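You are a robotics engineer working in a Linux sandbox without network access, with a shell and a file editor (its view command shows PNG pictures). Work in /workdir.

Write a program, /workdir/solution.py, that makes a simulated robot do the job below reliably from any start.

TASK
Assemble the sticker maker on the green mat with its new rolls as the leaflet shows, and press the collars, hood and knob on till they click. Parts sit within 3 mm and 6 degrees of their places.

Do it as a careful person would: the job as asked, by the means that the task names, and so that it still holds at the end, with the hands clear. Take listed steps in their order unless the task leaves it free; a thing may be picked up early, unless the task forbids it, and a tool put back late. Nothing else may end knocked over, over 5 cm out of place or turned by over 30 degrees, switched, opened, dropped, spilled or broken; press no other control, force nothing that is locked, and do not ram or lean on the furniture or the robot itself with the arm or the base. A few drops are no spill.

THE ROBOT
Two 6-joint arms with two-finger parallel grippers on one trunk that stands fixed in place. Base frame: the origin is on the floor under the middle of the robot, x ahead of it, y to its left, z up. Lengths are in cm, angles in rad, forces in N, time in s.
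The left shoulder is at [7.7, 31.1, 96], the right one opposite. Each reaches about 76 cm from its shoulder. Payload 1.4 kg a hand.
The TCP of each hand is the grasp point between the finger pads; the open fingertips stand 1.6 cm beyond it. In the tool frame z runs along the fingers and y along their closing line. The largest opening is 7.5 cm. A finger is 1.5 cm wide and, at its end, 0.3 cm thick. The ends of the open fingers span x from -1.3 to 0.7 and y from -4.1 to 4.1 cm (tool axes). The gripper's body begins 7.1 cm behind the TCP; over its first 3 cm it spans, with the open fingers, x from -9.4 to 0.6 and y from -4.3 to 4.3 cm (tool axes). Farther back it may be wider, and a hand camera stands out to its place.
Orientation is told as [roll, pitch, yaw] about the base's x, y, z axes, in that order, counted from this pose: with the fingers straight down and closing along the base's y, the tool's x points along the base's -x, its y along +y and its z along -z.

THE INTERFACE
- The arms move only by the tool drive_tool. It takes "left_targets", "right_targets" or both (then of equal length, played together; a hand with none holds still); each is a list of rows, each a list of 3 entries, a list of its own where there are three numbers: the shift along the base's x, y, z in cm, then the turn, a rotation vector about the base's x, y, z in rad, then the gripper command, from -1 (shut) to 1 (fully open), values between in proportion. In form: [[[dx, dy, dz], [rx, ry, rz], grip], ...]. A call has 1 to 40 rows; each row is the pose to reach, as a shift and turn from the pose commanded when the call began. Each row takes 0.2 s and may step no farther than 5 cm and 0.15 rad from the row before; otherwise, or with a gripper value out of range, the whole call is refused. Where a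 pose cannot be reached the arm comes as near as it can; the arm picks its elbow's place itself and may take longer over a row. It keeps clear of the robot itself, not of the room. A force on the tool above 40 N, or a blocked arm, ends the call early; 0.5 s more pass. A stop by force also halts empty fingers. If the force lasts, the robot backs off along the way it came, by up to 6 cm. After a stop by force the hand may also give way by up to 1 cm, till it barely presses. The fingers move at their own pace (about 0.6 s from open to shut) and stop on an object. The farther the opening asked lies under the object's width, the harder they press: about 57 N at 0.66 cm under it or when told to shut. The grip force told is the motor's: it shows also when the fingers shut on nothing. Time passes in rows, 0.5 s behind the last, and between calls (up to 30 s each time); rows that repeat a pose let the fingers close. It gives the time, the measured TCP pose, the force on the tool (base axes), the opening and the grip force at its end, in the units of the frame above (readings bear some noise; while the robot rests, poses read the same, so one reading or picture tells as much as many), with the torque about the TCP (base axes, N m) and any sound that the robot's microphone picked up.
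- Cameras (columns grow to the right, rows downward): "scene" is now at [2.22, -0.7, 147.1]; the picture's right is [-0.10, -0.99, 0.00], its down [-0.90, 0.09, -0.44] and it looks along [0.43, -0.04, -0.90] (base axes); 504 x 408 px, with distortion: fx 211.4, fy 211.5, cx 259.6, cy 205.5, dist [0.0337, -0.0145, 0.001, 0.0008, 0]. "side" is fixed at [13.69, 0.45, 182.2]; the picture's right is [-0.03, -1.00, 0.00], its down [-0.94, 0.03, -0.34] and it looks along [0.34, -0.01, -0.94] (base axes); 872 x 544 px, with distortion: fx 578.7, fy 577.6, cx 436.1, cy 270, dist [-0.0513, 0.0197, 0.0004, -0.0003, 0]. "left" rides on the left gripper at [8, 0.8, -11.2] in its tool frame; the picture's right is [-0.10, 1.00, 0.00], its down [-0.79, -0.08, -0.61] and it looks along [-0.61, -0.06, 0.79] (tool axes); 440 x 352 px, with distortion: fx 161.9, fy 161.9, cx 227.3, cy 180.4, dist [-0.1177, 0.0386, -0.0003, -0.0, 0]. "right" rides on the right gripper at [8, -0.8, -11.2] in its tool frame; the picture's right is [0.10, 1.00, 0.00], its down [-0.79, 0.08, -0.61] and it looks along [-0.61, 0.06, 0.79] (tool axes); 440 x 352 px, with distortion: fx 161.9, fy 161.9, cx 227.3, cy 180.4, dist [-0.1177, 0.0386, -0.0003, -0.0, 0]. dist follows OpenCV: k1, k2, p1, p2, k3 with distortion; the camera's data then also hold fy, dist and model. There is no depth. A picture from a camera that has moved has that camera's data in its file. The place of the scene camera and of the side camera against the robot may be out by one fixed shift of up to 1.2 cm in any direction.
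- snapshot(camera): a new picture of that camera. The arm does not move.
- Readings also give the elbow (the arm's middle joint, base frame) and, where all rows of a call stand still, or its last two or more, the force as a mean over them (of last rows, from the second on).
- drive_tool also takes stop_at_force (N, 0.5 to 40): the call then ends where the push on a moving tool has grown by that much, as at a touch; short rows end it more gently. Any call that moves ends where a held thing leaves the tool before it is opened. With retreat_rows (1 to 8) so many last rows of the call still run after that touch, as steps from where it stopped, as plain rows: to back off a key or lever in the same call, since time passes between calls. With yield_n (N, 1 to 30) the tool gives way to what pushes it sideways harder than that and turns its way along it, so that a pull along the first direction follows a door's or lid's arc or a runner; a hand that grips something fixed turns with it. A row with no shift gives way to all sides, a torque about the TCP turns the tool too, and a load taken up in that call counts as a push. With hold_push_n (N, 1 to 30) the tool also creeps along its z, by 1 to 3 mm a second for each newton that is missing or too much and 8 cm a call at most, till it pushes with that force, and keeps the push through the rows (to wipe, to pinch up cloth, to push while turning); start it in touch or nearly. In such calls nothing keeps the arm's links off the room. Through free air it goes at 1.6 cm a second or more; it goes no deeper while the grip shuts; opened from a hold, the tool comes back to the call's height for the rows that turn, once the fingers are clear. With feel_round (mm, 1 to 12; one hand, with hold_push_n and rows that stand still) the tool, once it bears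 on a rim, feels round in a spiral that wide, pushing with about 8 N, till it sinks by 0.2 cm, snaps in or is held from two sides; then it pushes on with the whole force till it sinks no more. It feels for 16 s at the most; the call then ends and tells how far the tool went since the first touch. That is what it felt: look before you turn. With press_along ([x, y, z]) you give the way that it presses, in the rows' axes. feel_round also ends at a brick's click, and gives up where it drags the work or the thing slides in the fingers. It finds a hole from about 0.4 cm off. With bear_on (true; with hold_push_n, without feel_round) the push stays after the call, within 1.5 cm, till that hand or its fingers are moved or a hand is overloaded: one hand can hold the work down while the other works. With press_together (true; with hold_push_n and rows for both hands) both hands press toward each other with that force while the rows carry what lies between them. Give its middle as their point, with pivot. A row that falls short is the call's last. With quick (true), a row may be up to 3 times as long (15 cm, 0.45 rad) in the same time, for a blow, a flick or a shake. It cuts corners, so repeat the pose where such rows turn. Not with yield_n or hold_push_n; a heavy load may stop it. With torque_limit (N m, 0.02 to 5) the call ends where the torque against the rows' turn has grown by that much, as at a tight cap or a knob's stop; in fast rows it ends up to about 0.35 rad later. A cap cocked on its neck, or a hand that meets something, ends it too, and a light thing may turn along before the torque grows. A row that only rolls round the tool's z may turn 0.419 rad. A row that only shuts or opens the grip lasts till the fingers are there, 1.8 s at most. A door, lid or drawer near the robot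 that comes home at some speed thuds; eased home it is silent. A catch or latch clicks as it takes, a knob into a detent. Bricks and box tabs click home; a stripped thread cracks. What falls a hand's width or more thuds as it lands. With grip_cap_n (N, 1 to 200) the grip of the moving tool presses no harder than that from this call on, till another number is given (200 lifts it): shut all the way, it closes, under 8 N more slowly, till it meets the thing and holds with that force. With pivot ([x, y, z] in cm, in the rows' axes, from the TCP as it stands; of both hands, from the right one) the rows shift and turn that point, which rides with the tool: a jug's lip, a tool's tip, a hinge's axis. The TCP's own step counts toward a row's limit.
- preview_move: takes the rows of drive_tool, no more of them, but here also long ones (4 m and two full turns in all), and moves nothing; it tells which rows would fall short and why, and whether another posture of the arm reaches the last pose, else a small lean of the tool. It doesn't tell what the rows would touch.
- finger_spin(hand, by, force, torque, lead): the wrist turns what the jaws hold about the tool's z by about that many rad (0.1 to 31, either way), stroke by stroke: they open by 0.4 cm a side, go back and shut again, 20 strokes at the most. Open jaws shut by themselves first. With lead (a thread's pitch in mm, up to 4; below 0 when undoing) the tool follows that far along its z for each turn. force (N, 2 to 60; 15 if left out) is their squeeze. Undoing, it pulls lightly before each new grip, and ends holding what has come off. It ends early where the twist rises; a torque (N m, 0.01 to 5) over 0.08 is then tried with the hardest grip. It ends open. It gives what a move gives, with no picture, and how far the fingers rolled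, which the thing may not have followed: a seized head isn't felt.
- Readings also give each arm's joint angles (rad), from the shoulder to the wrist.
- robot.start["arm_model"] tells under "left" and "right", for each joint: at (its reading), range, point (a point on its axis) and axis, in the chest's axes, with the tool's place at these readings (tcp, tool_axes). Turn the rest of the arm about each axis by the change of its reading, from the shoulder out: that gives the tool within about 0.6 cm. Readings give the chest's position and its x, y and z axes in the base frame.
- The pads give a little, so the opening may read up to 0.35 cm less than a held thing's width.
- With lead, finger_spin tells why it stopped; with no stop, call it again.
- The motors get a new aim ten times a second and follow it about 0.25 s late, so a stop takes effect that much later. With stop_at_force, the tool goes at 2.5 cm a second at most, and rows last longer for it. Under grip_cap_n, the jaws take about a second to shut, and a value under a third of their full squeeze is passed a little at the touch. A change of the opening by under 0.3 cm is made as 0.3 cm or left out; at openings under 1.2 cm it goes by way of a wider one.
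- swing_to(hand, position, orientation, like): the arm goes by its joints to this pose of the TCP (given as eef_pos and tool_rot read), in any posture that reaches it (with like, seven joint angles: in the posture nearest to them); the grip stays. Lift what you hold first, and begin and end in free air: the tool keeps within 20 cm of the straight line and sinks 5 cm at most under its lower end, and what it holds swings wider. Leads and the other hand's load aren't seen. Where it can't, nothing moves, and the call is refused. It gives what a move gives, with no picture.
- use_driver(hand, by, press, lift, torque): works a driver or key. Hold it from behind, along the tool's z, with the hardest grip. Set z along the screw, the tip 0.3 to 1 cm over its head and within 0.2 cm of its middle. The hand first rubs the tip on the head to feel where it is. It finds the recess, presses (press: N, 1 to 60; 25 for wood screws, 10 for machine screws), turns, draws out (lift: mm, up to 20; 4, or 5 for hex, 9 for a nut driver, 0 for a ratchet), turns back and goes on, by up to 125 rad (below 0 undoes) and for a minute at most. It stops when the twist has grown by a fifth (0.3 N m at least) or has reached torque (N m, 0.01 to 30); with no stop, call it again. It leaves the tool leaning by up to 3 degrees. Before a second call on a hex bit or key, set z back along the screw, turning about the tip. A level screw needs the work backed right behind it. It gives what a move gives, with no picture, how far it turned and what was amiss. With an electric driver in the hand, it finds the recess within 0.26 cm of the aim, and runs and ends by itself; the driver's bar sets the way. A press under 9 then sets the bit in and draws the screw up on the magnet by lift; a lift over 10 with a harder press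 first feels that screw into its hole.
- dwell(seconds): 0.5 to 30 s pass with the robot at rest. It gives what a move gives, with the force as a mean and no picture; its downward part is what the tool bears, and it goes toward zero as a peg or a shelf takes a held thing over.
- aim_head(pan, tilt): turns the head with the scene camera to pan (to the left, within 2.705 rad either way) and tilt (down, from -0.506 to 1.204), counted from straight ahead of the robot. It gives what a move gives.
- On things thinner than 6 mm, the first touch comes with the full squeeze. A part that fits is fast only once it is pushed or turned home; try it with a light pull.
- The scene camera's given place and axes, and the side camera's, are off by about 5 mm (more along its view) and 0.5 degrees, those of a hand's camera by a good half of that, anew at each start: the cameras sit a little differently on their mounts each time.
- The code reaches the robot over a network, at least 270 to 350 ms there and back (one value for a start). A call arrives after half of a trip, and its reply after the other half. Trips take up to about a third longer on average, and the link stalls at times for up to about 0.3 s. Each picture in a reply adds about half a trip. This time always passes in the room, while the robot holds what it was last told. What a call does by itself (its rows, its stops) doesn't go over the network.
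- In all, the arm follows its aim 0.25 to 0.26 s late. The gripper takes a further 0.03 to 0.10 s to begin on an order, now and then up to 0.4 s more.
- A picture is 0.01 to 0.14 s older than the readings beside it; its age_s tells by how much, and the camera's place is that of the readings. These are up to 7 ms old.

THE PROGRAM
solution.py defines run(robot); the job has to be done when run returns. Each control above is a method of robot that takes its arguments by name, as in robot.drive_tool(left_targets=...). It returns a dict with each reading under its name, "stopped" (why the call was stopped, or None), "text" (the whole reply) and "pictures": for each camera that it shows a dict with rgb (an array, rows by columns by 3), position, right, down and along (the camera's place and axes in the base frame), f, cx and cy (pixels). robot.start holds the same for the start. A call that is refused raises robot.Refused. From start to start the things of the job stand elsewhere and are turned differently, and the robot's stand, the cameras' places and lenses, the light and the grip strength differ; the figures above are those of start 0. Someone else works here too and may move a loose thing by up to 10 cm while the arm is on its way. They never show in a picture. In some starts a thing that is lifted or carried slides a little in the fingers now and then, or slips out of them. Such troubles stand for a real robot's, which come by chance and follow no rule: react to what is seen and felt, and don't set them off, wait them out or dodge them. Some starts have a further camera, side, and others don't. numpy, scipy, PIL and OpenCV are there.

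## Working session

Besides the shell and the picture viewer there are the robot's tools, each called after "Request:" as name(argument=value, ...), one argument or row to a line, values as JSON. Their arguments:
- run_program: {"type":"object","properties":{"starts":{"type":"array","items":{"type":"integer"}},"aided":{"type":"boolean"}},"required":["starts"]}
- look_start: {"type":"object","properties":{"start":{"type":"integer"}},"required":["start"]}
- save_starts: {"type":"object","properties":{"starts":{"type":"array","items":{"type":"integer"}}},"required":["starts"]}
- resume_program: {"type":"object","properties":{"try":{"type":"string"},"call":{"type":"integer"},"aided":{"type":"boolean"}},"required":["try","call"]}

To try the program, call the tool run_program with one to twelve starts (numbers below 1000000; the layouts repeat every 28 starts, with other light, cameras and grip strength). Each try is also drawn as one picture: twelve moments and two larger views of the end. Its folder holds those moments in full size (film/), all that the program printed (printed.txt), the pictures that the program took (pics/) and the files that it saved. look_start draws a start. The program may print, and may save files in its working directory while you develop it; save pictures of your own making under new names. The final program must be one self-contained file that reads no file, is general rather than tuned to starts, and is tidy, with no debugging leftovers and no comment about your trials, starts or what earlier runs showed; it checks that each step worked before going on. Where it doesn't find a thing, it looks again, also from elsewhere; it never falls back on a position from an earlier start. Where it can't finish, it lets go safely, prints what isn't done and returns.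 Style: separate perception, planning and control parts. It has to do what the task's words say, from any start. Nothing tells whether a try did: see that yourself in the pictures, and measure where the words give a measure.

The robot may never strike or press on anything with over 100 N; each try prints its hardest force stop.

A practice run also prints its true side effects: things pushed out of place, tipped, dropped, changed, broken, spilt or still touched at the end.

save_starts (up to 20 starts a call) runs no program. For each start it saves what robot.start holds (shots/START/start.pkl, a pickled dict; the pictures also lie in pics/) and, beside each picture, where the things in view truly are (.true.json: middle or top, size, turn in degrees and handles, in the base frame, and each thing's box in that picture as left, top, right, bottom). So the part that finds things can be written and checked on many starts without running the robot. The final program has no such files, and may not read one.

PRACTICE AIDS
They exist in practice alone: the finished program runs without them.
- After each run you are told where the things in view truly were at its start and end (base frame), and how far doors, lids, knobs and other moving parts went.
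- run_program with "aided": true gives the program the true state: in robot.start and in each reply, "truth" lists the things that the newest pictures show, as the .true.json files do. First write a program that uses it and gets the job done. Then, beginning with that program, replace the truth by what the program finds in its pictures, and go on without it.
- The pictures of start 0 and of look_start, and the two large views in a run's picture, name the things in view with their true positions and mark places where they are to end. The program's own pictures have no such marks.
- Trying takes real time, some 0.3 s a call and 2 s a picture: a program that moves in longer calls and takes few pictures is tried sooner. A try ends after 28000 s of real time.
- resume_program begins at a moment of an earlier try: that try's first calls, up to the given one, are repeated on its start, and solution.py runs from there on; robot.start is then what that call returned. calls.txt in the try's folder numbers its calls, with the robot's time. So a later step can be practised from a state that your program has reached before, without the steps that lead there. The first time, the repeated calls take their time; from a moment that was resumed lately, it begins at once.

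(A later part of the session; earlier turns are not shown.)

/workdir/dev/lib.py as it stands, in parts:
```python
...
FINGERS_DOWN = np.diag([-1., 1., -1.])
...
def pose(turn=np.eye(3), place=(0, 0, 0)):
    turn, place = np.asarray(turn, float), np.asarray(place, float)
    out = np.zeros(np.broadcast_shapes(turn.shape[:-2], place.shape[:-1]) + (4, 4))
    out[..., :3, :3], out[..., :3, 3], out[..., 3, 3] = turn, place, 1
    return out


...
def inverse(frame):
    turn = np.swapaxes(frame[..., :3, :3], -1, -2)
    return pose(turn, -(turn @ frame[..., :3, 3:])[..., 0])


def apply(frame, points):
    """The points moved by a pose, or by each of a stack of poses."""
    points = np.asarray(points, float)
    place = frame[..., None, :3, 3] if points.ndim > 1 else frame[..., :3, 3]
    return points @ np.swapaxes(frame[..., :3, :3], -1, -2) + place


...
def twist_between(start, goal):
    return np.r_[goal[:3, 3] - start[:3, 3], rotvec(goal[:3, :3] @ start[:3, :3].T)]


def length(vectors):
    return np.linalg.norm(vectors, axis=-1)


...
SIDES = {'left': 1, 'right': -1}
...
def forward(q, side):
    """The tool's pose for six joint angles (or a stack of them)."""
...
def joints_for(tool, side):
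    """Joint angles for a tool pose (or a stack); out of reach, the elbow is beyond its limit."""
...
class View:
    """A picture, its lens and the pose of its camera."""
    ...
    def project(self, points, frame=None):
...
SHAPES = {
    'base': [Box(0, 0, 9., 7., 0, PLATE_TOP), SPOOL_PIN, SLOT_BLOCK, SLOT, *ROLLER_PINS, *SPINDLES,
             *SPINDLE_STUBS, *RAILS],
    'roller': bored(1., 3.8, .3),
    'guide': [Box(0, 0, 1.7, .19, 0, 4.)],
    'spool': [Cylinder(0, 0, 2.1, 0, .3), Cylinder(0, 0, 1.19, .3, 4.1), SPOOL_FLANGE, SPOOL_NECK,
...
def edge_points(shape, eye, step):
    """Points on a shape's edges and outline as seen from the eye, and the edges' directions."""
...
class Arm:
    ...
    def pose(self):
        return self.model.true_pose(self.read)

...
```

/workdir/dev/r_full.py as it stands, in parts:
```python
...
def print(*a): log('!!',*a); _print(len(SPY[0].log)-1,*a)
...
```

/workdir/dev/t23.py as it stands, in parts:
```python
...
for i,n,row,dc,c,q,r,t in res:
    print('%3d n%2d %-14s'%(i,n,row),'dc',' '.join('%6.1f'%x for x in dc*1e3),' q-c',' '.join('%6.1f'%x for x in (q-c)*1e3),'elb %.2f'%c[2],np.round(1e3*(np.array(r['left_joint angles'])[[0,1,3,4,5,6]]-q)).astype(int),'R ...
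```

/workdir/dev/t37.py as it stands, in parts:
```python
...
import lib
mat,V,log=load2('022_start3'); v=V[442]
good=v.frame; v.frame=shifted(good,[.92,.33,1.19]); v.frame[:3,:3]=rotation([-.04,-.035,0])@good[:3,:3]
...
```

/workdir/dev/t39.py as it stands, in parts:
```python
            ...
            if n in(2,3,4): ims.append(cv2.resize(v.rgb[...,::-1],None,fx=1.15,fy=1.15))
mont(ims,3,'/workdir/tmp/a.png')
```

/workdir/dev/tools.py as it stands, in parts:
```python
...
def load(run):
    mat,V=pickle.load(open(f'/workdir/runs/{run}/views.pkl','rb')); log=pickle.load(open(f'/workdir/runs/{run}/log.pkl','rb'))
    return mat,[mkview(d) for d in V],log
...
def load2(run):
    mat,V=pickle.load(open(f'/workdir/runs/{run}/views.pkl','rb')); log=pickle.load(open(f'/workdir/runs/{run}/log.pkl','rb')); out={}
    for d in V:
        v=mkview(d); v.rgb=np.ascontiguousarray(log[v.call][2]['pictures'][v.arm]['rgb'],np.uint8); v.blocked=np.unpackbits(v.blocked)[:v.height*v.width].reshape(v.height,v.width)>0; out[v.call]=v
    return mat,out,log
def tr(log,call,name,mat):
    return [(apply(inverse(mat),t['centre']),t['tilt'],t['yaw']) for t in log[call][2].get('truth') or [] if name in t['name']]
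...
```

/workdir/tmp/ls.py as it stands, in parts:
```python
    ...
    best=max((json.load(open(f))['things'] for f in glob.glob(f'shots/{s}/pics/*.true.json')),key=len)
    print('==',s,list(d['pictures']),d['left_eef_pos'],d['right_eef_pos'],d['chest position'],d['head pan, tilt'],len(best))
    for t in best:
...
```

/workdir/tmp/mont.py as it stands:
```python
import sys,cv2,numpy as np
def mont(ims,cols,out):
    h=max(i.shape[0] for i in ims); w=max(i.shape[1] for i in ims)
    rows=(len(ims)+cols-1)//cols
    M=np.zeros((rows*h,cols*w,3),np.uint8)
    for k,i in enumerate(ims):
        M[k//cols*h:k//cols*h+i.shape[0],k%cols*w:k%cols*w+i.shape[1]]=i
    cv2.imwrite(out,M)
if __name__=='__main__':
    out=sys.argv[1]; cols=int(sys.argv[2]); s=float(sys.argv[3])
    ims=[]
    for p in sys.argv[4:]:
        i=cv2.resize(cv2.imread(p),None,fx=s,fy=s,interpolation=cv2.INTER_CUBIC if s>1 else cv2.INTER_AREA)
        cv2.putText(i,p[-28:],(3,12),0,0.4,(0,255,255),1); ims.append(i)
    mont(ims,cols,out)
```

```bash
cd /workdir/dev; python - <<'E'
from tools import *
mat,V,log=load2('022_start3'); v=V[442]
im=cv2.resize(v.rgb[...,::-1],None,fx=2.5,fy=2.5)
P=np.array([[x,y,0] for x in np.arange(-16,17,2.) for y in np.arange(-33,34,2.)])
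for p,q in zip(v.project(P),P):
    if abs(p).max()<2000: cv2.circle(im,tuple(np.round(p*2.5+.75).astype(int)),3,(0,255,255) if q[0]>-16 else (0,0,255),1)
for k,f in V[440].things:
    if f is not None:
        for p in v.project(apply(f,edge_points(SHAPES[k],apply(inverse(f),v.eye),.3)[0])):
            if abs(p).max()<2000: cv2.circle(im,tuple(np.round(p*2.5+.75).astype(int)),0,(255,255,0),1)
cv2.imwrite('/workdir/tmp/a.png',im)
print(tr(log,442,'collar',mat), tr(log,440,'collar',mat))
for c in range(436,446):
    n,k,r=log[c]; print(c,n,r.get('left_eef_pos'),r.get('left_joint angles'),r.get('stopped'))
E
```

```text
[(array([-15.45, -13.35,   0.5 ]), 0, 5.0), (array([16.35, 17.25,  0.2 ]), 35, 23.0)] [(array([-15.45, -13.35,   0.5 ]), 0, 5.0), (array([16.35, 17.25,  0.2 ]), 35, 23.0)]
436 drive_tool [55.33, 11.39, 79.98] [0.346, 1.129, 0.0, 0.798, 1.019, 1.332, -0.826] None
437 drive_tool [55.32, 11.34, 78.76] [0.347, 1.154, 0.0, 0.796, 1.005, 1.332, -0.826] None
438 drive_tool [55.31, 11.34, 78.66] [0.346, 1.152, 0.0, 0.805, 0.997, 1.33, -0.826] None
439 drive_tool [55.47, 11.29, 83.04] [0.346, 1.155, 0.0, 0.623, 1.18, 1.33, -0.826] None
440 snapshot None None None
441 drive_tool [30.37, -7.75, 80.49] [1.007, 0.681, 0.0, 1.623, 0.487, 1.585, -0.038] None
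442 snapshot None None None
443 drive_tool [30.69, -8.1, 81.29] [1.005, 0.677, 0.0, 1.595, 0.511, 1.585, -0.038] None
444 drive_tool [24.34, 45.06, 98.33] [-0.562, 0.063, 0.0, 1.763, 1.391, 1.592, -0.641] None
445 drive_tool [24.39, 45.06, 98.31] [-0.56, 0.063, 0.0, 1.765, 1.389, 1.592, -0.642] None
```

View /workdir/tmp/a.png

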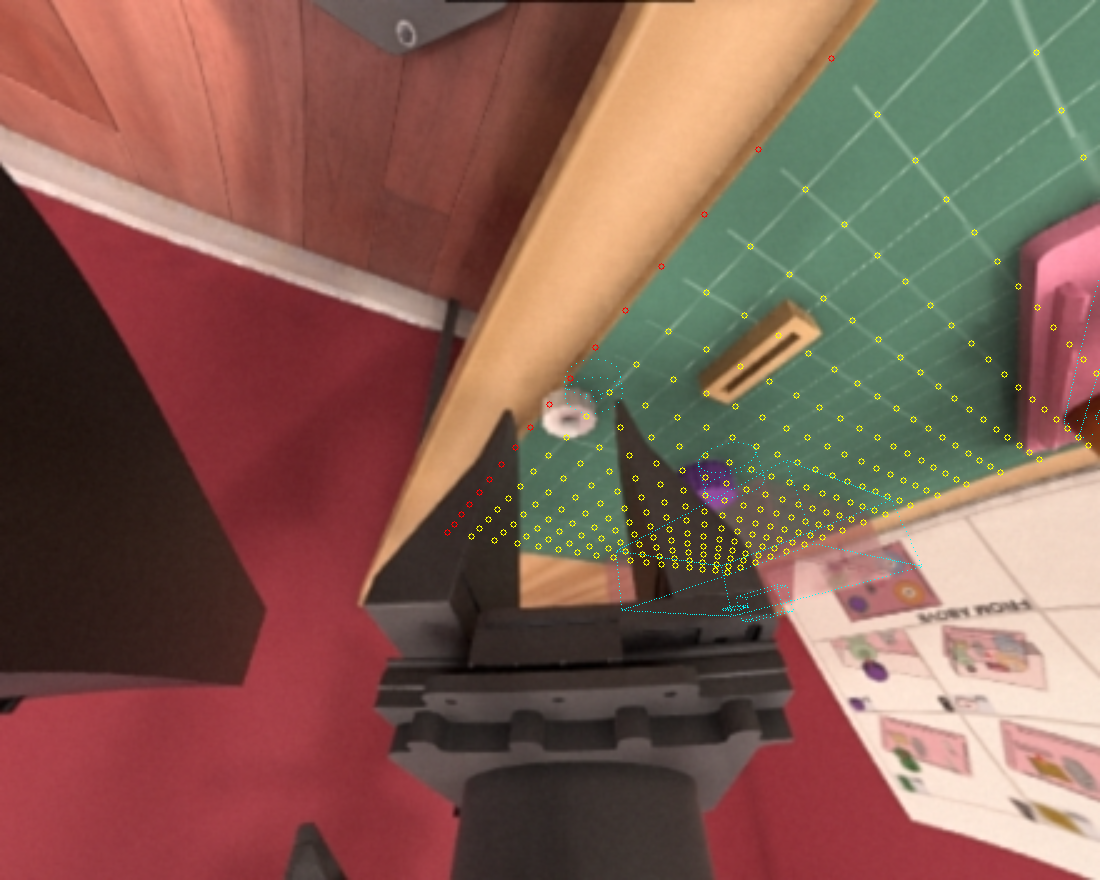

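```bash
cd /workdir/dev; cat t36.py; python - <<'E'
from tools import *
for run in ('022_start3','022_start6','022_start0'):
    log=pickle.load(open(f'/workdir/runs/{run}/log.pkl','rb')); rows=[]
    for n,k,r in log:
        for a,s in SIDES.items():
            if n=='drive_tool' and a+'_targets' in k:
                q=np.delete(r[a+'_joint angles'],2); read=pose(Rotation.from_euler('xyz',r[a+'_tool_rot']).as_matrix()@FINGERS_DOWN,r[a+'_eef_pos'])
                rows.append(np.r_[q[2],joints_for(read,s)-q,twist_between(forward(q,s),read)])
    rows=np.array(rows); print(run)
    for lo,hi in ((0,.4),(.4,.5),(.5,.6),(.6,.8),(.8,1.2),(1.2,3)):
        m=(rows[:,0]>lo)&(rows[:,0]<=hi)
        if m.any(): print(lo,m.sum(),np.round(abs(rows[m,1:]).max(0),3).tolist())
E
```

```text
from tools import *
rows=[]
for run in sorted(glob.glob('/workdir/runs/02[12]_*')):
    mat,V,log=load2(run.split('/')[-1]); M={a:ArmModel(s,mat) for a,s in SIDES.items()}; tm={}
    for a in SIDES:
        r=log[0][2]; rd=pose(Rotation.from_euler('xyz',r[a+'_tool_rot']).as_matrix()@FINGERS_DOWN,r[a+'_eef_pos']); tm[a]=inverse(rd)@View(r['pictures'][a]).told
    for c,v in V.items():
        a=v.arm; read=v.told@inverse(tm[a]); true=v.frame@inverse(v.mount)
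        if not v.on_grid:
            if c!=228: continue
            true=register_on_grid(v,1.)[0].frame@inverse(v.mount)
        r=[l[2] for l in log[:c] if a+'_eef_pos' in l[2]][-1]; q=np.delete(r[a+'_joint angles'],2)
        e=twist_between(M[a].true_pose(read),true); n=twist_between(inverse(mat)@read,true)
        qt=joints_for(mat@true,SIDES[a]); qr=joints_for(read,SIDES[a])
        if c>32: rows.append(np.r_[q[2],e,M[a].doubt(read)])
        if c>32 and length(e[:3])>.45: print(run[-11:],a,c,'%.2f'%M[a].doubt(read),'q',q,'qt',qt[1:4],'nom',n[:3],np.degrees(n[3:]),'err',e[:3])
        if v.on_grid: M[a].learn(read,true,np.array([.03]*3+[.002]*3))
R=np.array(rows)
for lo,hi in ((0,.45),(.45,.55),(.55,.65),(.65,.8),(.8,1),(1,1.5),(1.5,3)):
    m=(R[:,0]>=lo)&(R[:,0]<hi)
    if m.any(): print(lo,hi,m.sum(),'median',np.median(length(R[m,1:4])).round(2),'95%',np.percentile(length(R[m,1:4]),95).round(2),'max',length(R[m,1:4]).max().round(2),np.degrees(length(R[m,4:7]).max()).round(1))
022_start3
0 3 [0.001, 0.008, 0.015, 0.007, 0.001, 0.001, 0.048, 0.028, 0.041, 0.001, 0.002, 0.0]
0.4 2 [0.001, 0.001, 0.001, 0.001, 0.002, 0.001, 0.033, 0.02, 0.031, 0.001, 0.001, 0.001]
0.5 6 [0.001, 0.004, 0.008, 0.005, 0.001, 0.001, 0.041, 0.049, 0.055, 0.001, 0.002, 0.001]
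0.6 130 [0.002, 0.005, 0.008, 0.006, 0.002, 0.003, 0.064, 0.078, 0.085, 0.002, 0.003, 0.002]
0.8 184 [0.002, 0.004, 0.006, 0.004, 0.002, 0.003, 0.084, 0.085, 0.093, 0.003, 0.004, 0.003]
1.2 181 [0.002, 0.003, 0.004, 0.003, 0.002, 0.002, 0.076, 0.073, 0.09, 0.003, 0.003, 0.003]
022_start6
0.5 1 [0.001, 0.0, 0.002, 0.002, 0.0, 0.001, 0.002, 0.025, 0.058, 0.0, 0.001, 0.001]
0.6 11 [0.001, 0.003, 0.005, 0.004, 0.002, 0.002, 0.049, 0.056, 0.061, 0.002, 0.002, 0.002]
0.8 179 [0.002, 0.005, 0.009, 0.006, 0.002, 0.002, 0.066, 0.078, 0.098, 0.002, 0.003, 0.002]
1.2 31 [0.001, 0.002, 0.003, 0.003, 0.002, 0.002, 0.071, 0.058, 0.075, 0.002, 0.003, 0.002]
022_start0
0 1 [0.001, 0.004, 0.008, 0.004, 0.001, 0.0, 0.026, 0.008, 0.018, 0.001, 0.0, 0.0]
0.4 9 [0.001, 0.006, 0.012, 0.007, 0.001, 0.001, 0.054, 0.062, 0.071, 0.002, 0.002, 0.002]
0.5 10 [0.001, 0.004, 0.007, 0.005, 0.002, 0.003, 0.042, 0.063, 0.099, 0.002, 0.002, 0.003]
0.6 20 [0.001, 0.002, 0.005, 0.004, 0.002, 0.001, 0.041, 0.09, 0.064, 0.002, 0.003, 0.002]
0.8 28 [0.001, 0.003, 0.006, 0.005, 0.002, 0.002, 0.067, 0.064, 0.072, 0.002, 0.003, 0.003]
1.2 36 [0.001, 0.003, 0.003, 0.004, 0.002, 0.002, 0.066, 0.068, 0.101, 0.002, 0.002, 0.003]
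```

```bash
cd /workdir/dev; python t36.py | grep -v 021_ | tail -45 | cut -c1-220
```

```text
/022_start3 left 228 0.21 q [ 0.48  1.19  0.5   1.21  1.59 -0.04] qt [1.   0.75 0.97] nom [ 2.15 -1.07  4.41] [-6.88 -9.39  4.36] err [ 2.32 -1.1   4.17]
/022_start3 left 231 0.20 q [ 0.46  0.97  0.64  1.45  1.45 -0.75] qt [0.82 0.98 1.25] nom [-1.35  0.64 -1.01] [-1.08 -0.97  4.42] err [-1.12  0.49 -1.11]
/022_start3 left 237 0.20 q [ 0.49  1.15  0.53  1.18  1.6  -0.03] qt [0.94 0.93 0.91] nom [-0.79  0.44  0.12] [-3.5  -2.84  4.28] err [-0.37  0.34 -0.09]
/022_start3 left 345 0.20 q [ 0.34  1.14  0.55  1.25  1.32 -0.83] qt [0.95 0.87 1.01] nom [-0.03  0.47  0.94] [-2.61 -3.59  4.45] err [ 0.36 -0.08  0.64]
/022_start3 left 349 0.20 q [ 0.35  1.12  0.67  1.18  1.33 -0.83] qt [0.97 0.95 0.98] nom [-0.45  0.64  0.18] [-1.98 -2.27  4.54] err [-0.44  0.17 -0.64]
/022_start3 left 442 0.21 q [ 1.01  0.68  1.62  0.49  1.58 -0.04] qt [0.67 1.69 0.42] nom [-1.97 -0.55 -1.13] [-1.66  0.97  4.1 ] err [-0.92 -0.33 -1.19]
/022_start3 left 480 0.20 q [ 0.96  0.74  1.48  0.51  1.6  -0.  ] qt [0.68 1.6  0.39] nom [-1.01 -0.28  0.31] [-4.53 -0.59  3.84] err [0.79 0.13 1.16]
/022_start3 left 514 0.20 q [ 0.14  1.22  0.61  0.91  1.51 -0.03] qt [1.02 0.97 0.64] nom [-0.43  0.5   1.51] [-3.05 -4.76  3.78] err [-0.2  -0.15  0.77]
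/022_start3 left 516 0.20 q [ 0.14  1.34  0.5   0.98  1.51 -0.04] qt [1.13 0.92 0.71] nom [-0.83  0.52  0.36] [-2.29 -3.37  4.04] err [-0.56 -0.06 -0.84]
/022_start7 right 415 0.21 q [0.58 1.05 0.53 1.36 1.65 0.54] qt [1.06 0.51 1.39] nom [ 0.01 -0.59  0.18] [-1.88 -0.51 -1.3 ] err [0.21 0.14 0.5 ]
/022_start7 right 419 0.20 q [0.6  0.98 0.87 1.07 1.67 0.54] qt [1.   0.84 1.11] nom [-0.21 -0.81 -0.37] [-2.62  0.81 -1.3 ] err [-0.15 -0.12 -0.43]
/022_start8 right 295 0.22 q [ 0.13  0.77  1.25  1.07  1.07 -1.47] qt [0.77 1.27 1.02] nom [-0.17  1.38 -0.23] [-0.06  0.71 -3.63] err [-0.05  0.36 -0.39]
/022_start8 right 301 0.20 q [ 0.13  0.8   1.33  0.94  1.05 -1.46] qt [0.78 1.36 0.87] nom [-0.15  1.31  0.18] [ 0.29  0.1  -3.64] err [ 0.07 -0.19  0.45]
/022_start8 right 328 0.20 q [0.71 0.91 1.09 0.59 1.63 0.12] qt [0.94 1.03 0.59] nom [-0.05  2.13  0.53] [ 3.16 -0.33 -3.09] err [-0.16  0.35  0.3 ]
0 0.45 5 median 0.25 95% 0.34 max 0.35 0.6
0.45 0.55 7 median 0.51 95% 3.73 max 4.9 7.4
0.55 0.65 46 median 0.13 95% 0.67 max 1.65 2.2
0.65 0.8 104 median 0.1 95% 0.21 max 0.79 1.1
0.8 1 211 median 0.08 95% 0.2 max 0.47 1.1
1 1.5 369 median 0.07 95% 0.22 max 1.41 2.3
1.5 3 350 median 0.06 95% 0.16 max 1.54 2.8
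```

```bash
cd /workdir/dev; python - <<'E'
from tools import *
rows=[]
for run in sorted(glob.glob('/workdir/runs/022_*')):
    mat,V,log=load2(run.split('/')[-1]); tm={}
    for a in SIDES:
        r=log[0][2]; rd=pose(Rotation.from_euler('xyz',r[a+'_tool_rot']).as_matrix()@FINGERS_DOWN,r[a+'_eef_pos']); tm[a]=inverse(rd)@View(r['pictures'][a]).told
    for c,v in V.items():
        a=v.arm; read=v.told@inverse(tm[a]); n,k,r=log[c-1]
        if n!='drive_tool': continue
        rd=pose(Rotation.from_euler('xyz',r[a+'_tool_rot']).as_matrix()@FINGERS_DOWN,r[a+'_eef_pos']); t=twist_between(rd,read)
        rows.append(length(t[:3]))
        if length(t[:3])>.25 or ('start3' in run and c in(228,231,442,480)): print(run[-7:],c,t[:3],np.degrees(t[3:]),log[c][2]['pictures'][a].get('age_s'),len(k[a+'_targets']),'reach' in r['text'])
print(np.percentile(rows,[50,90,99]))
mat,V,log=load2('022_start3')
for c in (227,441):
    print(log[c][2]['text'][:900]); print(np.array([r[0]+r[1] for r in log[c][1]['left_targets']])[-4:])
print(log[442][2]['text'])
E
```

```text
_start0 32 [ 0.03 -0.26 -0.04] [0.01 0.11 0.03] 0.015 9 False
_start0 114 [ 0.17 -0.25  0.09] [-0.06  0.21 -0.03] 0.041 1 False
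_start0 116 [ 0.15 -0.2   0.07] [-0.    0.16  0.08] 0.016 3 False
_start0 120 [ 0.18 -0.21  0.1 ] [-0.03  0.16  0.03] 0.025 4 False
_start0 123 [ 0.16 -0.23  0.11] [-0.07  0.17 -0.06] 0.016 1 False
_start0 125 [ 0.13 -0.22  0.1 ] [-0.01  0.15  0.11] 0.03 4 False
_start1 32 [0.19 0.27 0.08] [ 0.22 -0.03 -0.05] 0.038 9 False
_start1 369 [0.12 0.29 0.05] [ 0.08 -0.06  0.05] 0.036 16 False
_start1 371 [0.12 0.23 0.04] [0.03 0.01 0.  ] 0.04 3 False
_start1 453 [-0.16  0.19 -0.12] [ 0.18  0.01 -0.19] 0.041 12 False
_start1 504 [-0.18  0.17 -0.1 ] [0.08 0.09 0.1 ] 0.032 12 False
_start2 427 [-0.09  0.05 -0.38] [-0.44  0.32 -0.05] 0.093 6 False
_start2 459 [ 0.26 -0.02  0.13] [ 0.05 -0.03 -0.31] 0.087 6 False
_start2 475 [-0.12  0.09 -0.23] [-0.11  0.32  0.11] 0.095 9 False
_start3 7 [ 0.21 -0.01  0.2 ] [ 0.03 -0.56  0.07] 0.049 4 False
_start3 15 [-0.22  0.18  0.06] [0.43 0.81 0.47] 0.047 4 False
_start3 228 [-0.46  0.15 -1.19] [0.88 1.69 0.14] 0.023 9 False
_start3 231 [-0.43  0.13 -0.35] [0.69 0.76 0.05] 0.043 6 False
_start3 345 [ 0.02 -0.16  0.21] [-0.01 -0.45  0.03] 0.05 13 False
_start3 442 [-0.2   0.17 -0.15] [ 0.45  0.23 -0.03] 0.049 11 False
_start3 450 [-0.04  0.24 -0.08] [-0.01 -0.2  -0.01] 0.026 6 False
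_start3 480 [-0.11 -0.06  0.06] [ 0.17 -0.06  0.01] 0.039 18 False
_start3 512 [ 0.2  -0.14  0.25] [-0.   -0.45 -0.04] 0.054 8 False
_start3 514 [ 0.44 -0.01  0.  ] [-0.09 -0.95  0.09] 0.052 9 False
_start3 530 [-0.51  0.03 -0.21] [0.1  0.72 0.16] 0.044 11 False
_start3 647 [-0.27 -0.03 -0.18] [ 0.37  0.46 -0.04] 0.045 9 False
_start3 675 [-0.26  0.02 -0.27] [0.34 0.52 0.03] 0.051 9 False
_start6 32 [ 0.07 -0.21 -0.17] [-0.19  0.13 -0.03] 0.076 9 False
_start6 82 [ 0.09  0.28 -0.22] [0.1  0.17 0.37] 0.083 8 False
_start7 7 [-0.43  0.03 -0.39] [0.01 0.98 0.01] 0.034 4 False
_start7 162 [-0.1   0.02 -0.24] [-0.15  0.23  0.09] 0.035 12 False
_start7 385 [0.24 0.1  0.14] [ 0.17 -0.45 -0.11] 0.025 5 True
_start7 415 [-0.07 -0.04 -0.37] [-0.43  0.51 -0.01] 0.043 17 False
_start8 7 [ 0.32 -0.05  0.33] [-0.04 -0.85 -0.03] 0.039 4 False
_start8 34 [ 0.19 -0.13 -0.31] [-0.02 -0.18 -0.05] 0.039 6 False
_start8 49 [ 0.08 -0.28 -0.26] [-0.16  0.2  -0.05] 0.052 4 False
_start8 297 [ 0.27 -0.11 -0.05] [ 0.06 -0.15 -0.09] 0.037 3 False
_start8 301 [ 0.25 -0.09 -0.05] [-0.02 -0.17 -0.08] 0.037 4 False
_start8 305 [ 0.26 -0.11 -0.04] [-0.05 -0.19 -0.06] 0.034 1 False
_start8 307 [ 0.23 -0.09 -0.04] [ 0.01 -0.17 -0.06] 0.028 4 False
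_start8 309 [ 0.11 -0.09  0.31] [ 0.29 -0.41  0.03] 0.024 11 False
_start8 314 [ 0.22 -0.25  0.03] [ 0.1  -0.21  0.1 ] 0.052 6 False
_start8 316 [ 0.24 -0.18  0.02] [ 0.   -0.19 -0.06] 0.042 6 False
_start8 322 [ 0.22 -0.12 -0.07] [-0.08  0.05 -0.05] 0.047 6 False
_start8 337 [ 0.21 -0.13 -0.09] [-0.07 -0.09 -0.11] 0.034 6 False
_start8 352 [ 0.24 -0.11 -0.01] [ 0.01 -0.16 -0.09] 0.024 6 False
_start8 375 [-0.02  0.24 -0.13] [-0.02  0.18  0.04] 0.042 11 False
_start8 410 [ 0.13 -0.23 -0.01] [ 0.01  0.11 -0.03] 0.043 10 False
[0.08 0.2  0.38]
time_s: 369.1
left_eef_pos: [53.37, 5.76, 84.52]
left_tool_rot: [0.03, -0.248, -0.52]
left_wrist_force: [5.2, -1.7, -1.6]
left_ft_torque: [-0.01, 0.06, 0.02]
left_grip_width: 4.9
left_finger_force: 53.1
left_joint angles: [0.483, 1.192, 0.0, 0.496, 1.206, 1.592, -0.035]
left_elbow: [29.5, 17.72, 105.79]
right_eef_pos: [24.28, -47.11, 98.42]
right_tool_rot: [0.019, 0.025, 0.019]
right_wrist_force: [-0.4, 0.3, -0.3]
right_ft_torque: [-0.03, 0.02, 0.07]
right_grip_width: 5.54
right_finger_force: 0.0
right_joint angles: [-0.644, 0.072, 0.0, 1.74, 1.361, 1.571, -0.663]
right_elbow: [9.1, -32.31, 122.28]
left joints allow a turn about the tool's z of: [2.094, -2.094]
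chest position: [-0.0, -0.01, 96.0]
chest axes: [[1.0, 0.0, 0.0], [0.0, 1.0, 0.0], [0.0, 0.0, 1.0]]
head pan, tilt: [0.049, 1.061]
[[ 12.55  -7.57   8.39  -0.01  -0.    -0.11]
 [ 15.45  -9.77   7.91  -0.02  -0.    -0.15]
 [ 17.75 -12.07   6.42  -0.03  -0.01  -0.2 ]
 [ 17.76 -12.08   5.45  -0.03  -0.01  -0.2 ]]
time_s: 711.7
left_eef_pos: [30.37, -7.75, 80.49]
left_tool_rot: [0.03, -0.349, -1.047]
left_wrist_force: [-0.6, 1.3, 0.6]
left_ft_torque: [0.02, 0.07, 0.01]
left_grip_width: 3.63
left_finger_force: 0.1
left_joint angles: [1.007, 0.681, 0.0, 1.623, 0.487, 1.585, -0.038]
left_elbow: [16.0, 14.29, 116.48]
right_eef_pos: [24.14, -47.07, 98.52]
right_tool_rot: [0.021, 0.028, 0.019]
right_wrist_force: [0.3, -0.7, 0.7]
right_ft_torque: [0.02, 0.01, 0.04]
right_grip_width: 5.54
right_finger_force: 0.1
right_joint angles: [-0.646, 0.07, 0.0, 1.74, 1.368, 1.571, -0.665]
right_elbow: [9.1, -32.31, 122.28]
left joints allow a turn about the tool's z of: [2.094, -2.094]
chest position: [-0.0, -0.01, 96.0]
chest axes: [[1.0, 0.0, 0.0], [0.0, 1.0, 0.0], [0.0, 0.0, 1.0]]
head pan, tilt: [0.049, 1.061]
[[-20.63 -18.45   3.    -0.01  -0.07   0.14]
 [-24.44 -19.42   2.77  -0.02  -0.08   0.16]
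 [-24.41 -19.53   0.01  -0.02  -0.08   0.16]
 [-24.49 -19.46  -2.72  -0.02  -0.08   0.16]]
taken
```

```bash
cd /workdir; grep -h short runs/02[12]_*/log.txt | cut -c1-200; grep -n 'short' runs/02[12]_*/log.txt | cut -c1-60; grep -h '!!' runs/022_start[0123]/log.txt | cut -c1-120 | awk '{$1="";print}' | sort | uniq -c | sort -rn | head -20
```

```text
 151 short 127 ["right hand out of reach, approached as far as the arm can: row 8 (row 8: the arm can't take that pos"]
 703 short 242 ["left hand out of reach, approached as far as the arm can: row 1 (row 1: the arm can't take that pose"]
 398 short 377 ['left hand out of reach, approached as far as the arm can: row 1 (row 1: the arm would meet the robot']
 398 short 378 ['left hand out of reach, approached as far as the arm can: row 2 (row 2: the arm would meet the robot']
 460 short 384 ['right hand out of reach, approached as far as the arm can: row 4 (row 4: joint 4 at its end (1 is at']
runs/022_start0/log.txt:63: 151 short 127 ["right hand out o
runs/022_start3/log.txt:338: 703 short 242 ["left hand out o
runs/022_start5/log.txt:194: 398 short 377 ['left hand out o
runs/022_start5/log.txt:195: 398 short 378 ['left hand out o
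runs/022_start7/log.txt:243: 460 short 384 ['right hand out 
     30  !! The collar is no longer where it was.
     30  !! Note: the collar has been moved.
      6  !! The knob is no longer where it was.
      6  !! Note: the knob has been moved.
      3  !! Cannot go on: too much went amiss
      2  !! LEFT ['collar', 'hood', 'knob']
      1  !! The roller is no longer where it was.
      1  !! The adhesive roll is no longer where it was.
      1  !! Note: the roller has been moved.
      1  !! Note: the left hand was stopped (stopped in row 5 (left hand): the held thing left the tool; the commanded pose
      1  !! Note: the knob is not where it was.
      1  !! Note: the hand does not get to the place of the adhesive roll.
      1  !! Note: the base is not where it was.
      1  !! Note: the adhesive roll slipped out of the fingers.
      1  !! Note: the adhesive roll has been moved.
      1  !! LEFT ['knob']
      1  !! LEFT ['guide', 'spool', 'adhesive roll', 'backing roll', 'collar', 'collar', 'hood', 'knob']
      1  !! Cannot go on: there is no way to take the guide to its place
```

```bash
cd /workdir; grep -e '!!' -e LEG runs/022_start2/log.txt | cut -c1-140; echo; grep -e '!!' -e LEG runs/022_start3/log.txt | cut -c1-140
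```

```text
  32 LEG roller left c4.9 w2.0 take y-20 p15 [ 6.24 18.63] t0 put y-30 p15 [ 4.58 -1.19] t0 
  60 LEG roller left c5.3 w2.0 take y-16 p15 [-1.17 23.63] t0 put y-0 p15 [ 2.46 -1.2 ] t0 
  87 LEG guide right c4.6 w3.4 take y0 p0 [-10.47  -6.01] t0 put y-0 p0 [ 1.88 -5.59] t0 
 111 LEG spool right c4.6 w4.2 take y24 p20 [14.94 -1.3 ] t0 put y-0 p20 [ 6.91 -5.49] t0 
 145 LEG adhesive roll left c9.7 w5.0 take y-2 p22 [16.43 15.77] t18 put y-20 p40 [10. 18.] t0 relay
 166 LEG adhesive roll left c4.4 w5.0 take y-19 p15 [10.19 17.85] t0 put y-40 p15 [6.79 5.04] t0 
 178 !! Note: the left hand was stopped (stopped in row 5 (left hand): the held thing left the tool; the commanded pose is now the measured 
 178 !! Note: the adhesive roll slipped out of the fingers.
 186 LEG adhesive roll left c4.4 w5.0 take y-25 p15 [ 9.94 16.75] t0 put y-40 p15 [6.79 5.04] t0 
 219 LEG backing roll left c4.3 w5.0 take y-22 p-0 [-11.59  27.92] t0 put y-0 p0 [0.18 5.06] t0 
 252 LEG collar left c4.8 w2.4 take y-11 p15 [-2.97 27.93] t0 put y-40 p15 [6.8  5.03] t0 
 259 !! The collar is no longer where it was.
 259 !! Note: the collar has been moved.
 266 LEG collar left c4.8 w2.4 take y-14 p15 [-2.97 27.92] t0 put y-40 p15 [6.8  5.03] t0 
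 274 !! The collar is no longer where it was.
 274 !! Note: the collar has been moved.
 281 LEG collar left c4.8 w2.4 take y-16 p15 [-2.98 27.93] t0 put y-40 p15 [6.8  5.03] t0 
 308 LEG collar right c4.9 w2.4 take y29 p20 [13.41  4.92] t0 put y40 p20 [0.17 5.06] t0 
 317 !! The collar is no longer where it was.
 317 !! Note: the collar has been moved.
 324 LEG collar right c4.9 w2.4 take y29 p20 [13.41  4.89] t0 put y40 p20 [0.17 5.06] t0 
 331 !! The collar is no longer where it was.
 331 !! Note: the collar has been moved.
 338 LEG collar right c4.9 w2.4 take y26 p20 [13.41  4.9 ] t0 put y40 p20 [0.17 5.06] t0 
 346 !! The collar is no longer where it was.
 346 !! Note: the collar has been moved.
 353 LEG collar right c4.9 w2.4 take y29 p20 [13.42  4.9 ] t0 put y40 p20 [0.17 5.06] t0 
 360 !! The collar is no longer where it was.
 360 !! Note: the collar has been moved.
 367 LEG collar right c4.9 w2.4 take y28 p20 [13.41  4.89] t0 put y40 p20 [0.17 5.06] t0 
 376 !! The collar is no longer where it was.
 376 !! Note: the collar has been moved.
 383 LEG collar right c4.9 w2.4 take y29 p20 [13.41  4.9 ] t0 put y40 p20 [0.17 5.06] t0 
 393 !! The collar is no longer where it was.
 393 !! Note: the collar has been moved.
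 400 LEG collar right c4.9 w2.4 take y28 p20 [13.41  4.9 ] t0 put y40 p20 [0.17 5.06] t0 
 407 !! The collar is no longer where it was.
 407 !! Note: the collar has been moved.
 414 LEG collar right c4.9 w2.4 take y26 p20 [13.41  4.9 ] t0 put y40 p20 [0.17 5.06] t0 
 422 !! The collar is no longer where it was.
 422 !! Note: the collar has been moved.
 429 LEG collar right c4.9 w2.4 take y30 p20 [13.42  4.9 ] t0 put y40 p20 [0.17 5.06] t0 
 436 !! The collar is no longer where it was.
 436 !! Note: the collar has been moved.
 443 LEG collar right c4.9 w2.4 take y31 p20 [13.41  4.9 ] t0 put y40 p20 [0.17 5.06] t0 
 452 !! The collar is no longer where it was.
 452 !! Note: the collar has been moved.
 459 LEG collar right c4.9 w2.4 take y33 p20 [13.41  4.9 ] t0 put y40 p20 [0.17 5.06] t0 
 466 !! The collar is no longer where it was.
 466 !! Note: the collar has been moved.
 473 LEG collar right c4.9 w2.4 take y26 p20 [13.41  4.9 ] t0 put y40 p20 [0.17 5.06] t0 
 480 !! The collar is no longer where it was.
 480 !! Note: the collar has been moved.
 487 LEG collar right c4.9 w2.4 take y25 p20 [13.4  4.9] t0 put y40 p20 [0.17 5.06] t0 
 497 !! The collar is no longer where it was.
 497 !! Note: the collar has been moved.
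 504 LEG collar right c4.9 w2.4 take y33 p20 [13.41  4.9 ] t0 put y40 p20 [0.17 5.06] t0 
 511 !! The collar is no longer where it was.
 511 !! Note: the collar has been moved.
 512 !! Cannot go on: too much went amiss
 513 !! LEFT ['collar', 'hood', 'knob']

  32 LEG base left c5.1 w2.7 take y-14 p22 [9.34 2.51] t0 put y-14 p22 [4. 6.] t0 
  56 LEG roller left c4.9 w2.0 take y-3 p10 [-13.24  -5.31] t0 put y-64 p10 [2.69 5.3 ] t0 
  87 LEG roller left c5.9 w2.0 take y-2 p25 [15.8  25.92] t0 put y-104 p25 [3.2  7.37] t0 
 149 LEG guide left c4.9 w3.4 take y-0 p5 [-10.48  -6.02] t0 put y-104 p5 [-0.95  8.98] t0 
 179 LEG spool right c4.7 w4.2 take y14 p20 [-10.69 -25.3 ] t0 put y46 p20 [-2.09  4.11] t0 
 205 LEG adhesive roll left c5.0 w5.0 take y-26 p20 [-12.77  17.51] t0 put y-24 p20 [8.15 1.57] t0 
 208 !! The adhesive roll is no longer where it was.
 208 !! Note: the adhesive roll has been moved.
 215 LEG adhesive roll left c4.9 w5.0 take y-15 p20 [-9.19 13.71] t0 put y-24 p20 [8.15 1.57] t0 
 228 !! Note: the base is not where it was.
 240 !! Note: the hand does not get to the place of the adhesive roll.
 253 LEG adhesive roll left c4.8 w5.0 take y-39 p25 [-2.02 -6.18] t0 put y-24 p25 [8.16 1.63] t0 
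 331 LEG backing roll left c4.9 w5.0 take y6 p20 [ 5.24 28.52] t0 put y-64 p20 [9.64 8.04] t0 
 440 LEG collar left c5.1 w2.4 take y-55 p24 [-15.17 -12.57] t1 put y-24 p25 [7.96 1.64] t0 
 442 !! The collar is no longer where it was.
 442 !! Note: the collar has been moved.
 456 LEG collar right c9.7 w2.4 take y62 p4 [-15.07 -12.41] t14 put y40 p-10 [-12. -14.] t0 relay
 477 LEG collar left c5.1 w2.4 take y-50 p25 [-12.06 -14.05] t0 put y-24 p25 [7.96 1.64] t0 
 512 LEG collar left c13.0 w2.4 take y-8 p25 [16.28 18.01] t35 put y-60 p54 [ 8.   21.99] t6 relay
 539 LEG collar left c5.0 w2.4 take y-0 p20 [ 8.08 21.49] t0 put y-25 p20 [9.61 8.03] t0 
 546 !! The collar is no longer where it was.
 546 !! Note: the collar has been moved.
 553 LEG collar left c5.0 w2.4 take y1 p20 [ 8.06 21.52] t0 put y-25 p20 [9.61 8.03] t0 
 560 !! The collar is no longer where it was.
 560 !! Note: the collar has been moved.
 567 LEG collar left c5.0 w2.4 take y-4 p20 [ 8.06 21.52] t0 put y-25 p20 [9.61 8.03] t0 
 574 !! The collar is no longer where it was.
 574 !! Note: the collar has been moved.
 581 LEG collar left c5.0 w2.4 take y-4 p20 [ 8.06 21.51] t0 put y-25 p20 [9.61 8.03] t0 
 588 !! The collar is no longer where it was.
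 588 !! Note: the collar has been moved.
 595 LEG collar left c5.0 w2.4 take y-6 p20 [ 8.06 21.52] t0 put y-25 p20 [9.61 8.03] t0 
 602 !! The collar is no longer where it was.
 602 !! Note: the collar has been moved.
 609 LEG collar left c5.0 w2.4 take y-3 p20 [ 8.06 21.52] t0 put y-25 p20 [9.61 8.03] t0 
 616 !! The collar is no longer where it was.
 616 !! Note: the collar has been moved.
 623 LEG collar left c5.0 w2.4 take y-0 p20 [ 8.06 21.52] t0 put y-25 p20 [9.61 8.03] t0 
 630 !! The collar is no longer where it was.
 630 !! Note: the collar has been moved.
 637 LEG collar left c5.0 w2.4 take y-5 p20 [ 8.06 21.52] t0 put y-25 p20 [9.61 8.03] t0 
 644 !! The collar is no longer where it was.
 644 !! Note: the collar has been moved.
 651 LEG collar left c5.0 w2.4 take y2 p20 [ 8.06 21.52] t0 put y-25 p20 [9.61 8.03] t0 
 658 !! The collar is no longer where it was.
 658 !! Note: the collar has been moved.
 665 LEG collar left c5.0 w2.4 take y-6 p20 [ 8.06 21.52] t0 put y-25 p20 [9.61 8.03] t0 
 672 !! The collar is no longer where it was.
 672 !! Note: the collar has been moved.
 679 LEG collar left c5.0 w2.4 take y-4 p20 [ 8.06 21.52] t0 put y-25 p20 [9.61 8.03] t0 
 686 !! The collar is no longer where it was.
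 686 !! Note: the collar has been moved.
 693 LEG collar left c5.0 w2.4 take y1 p20 [ 8.06 21.52] t0 put y-25 p20 [9.61 8.03] t0 
 701 !! The collar is no longer where it was.
 701 !! Note: the collar has been moved.
 702 !! Cannot go on: too much went amiss
 703 !! LEFT ['collar', 'hood', 'knob']
```

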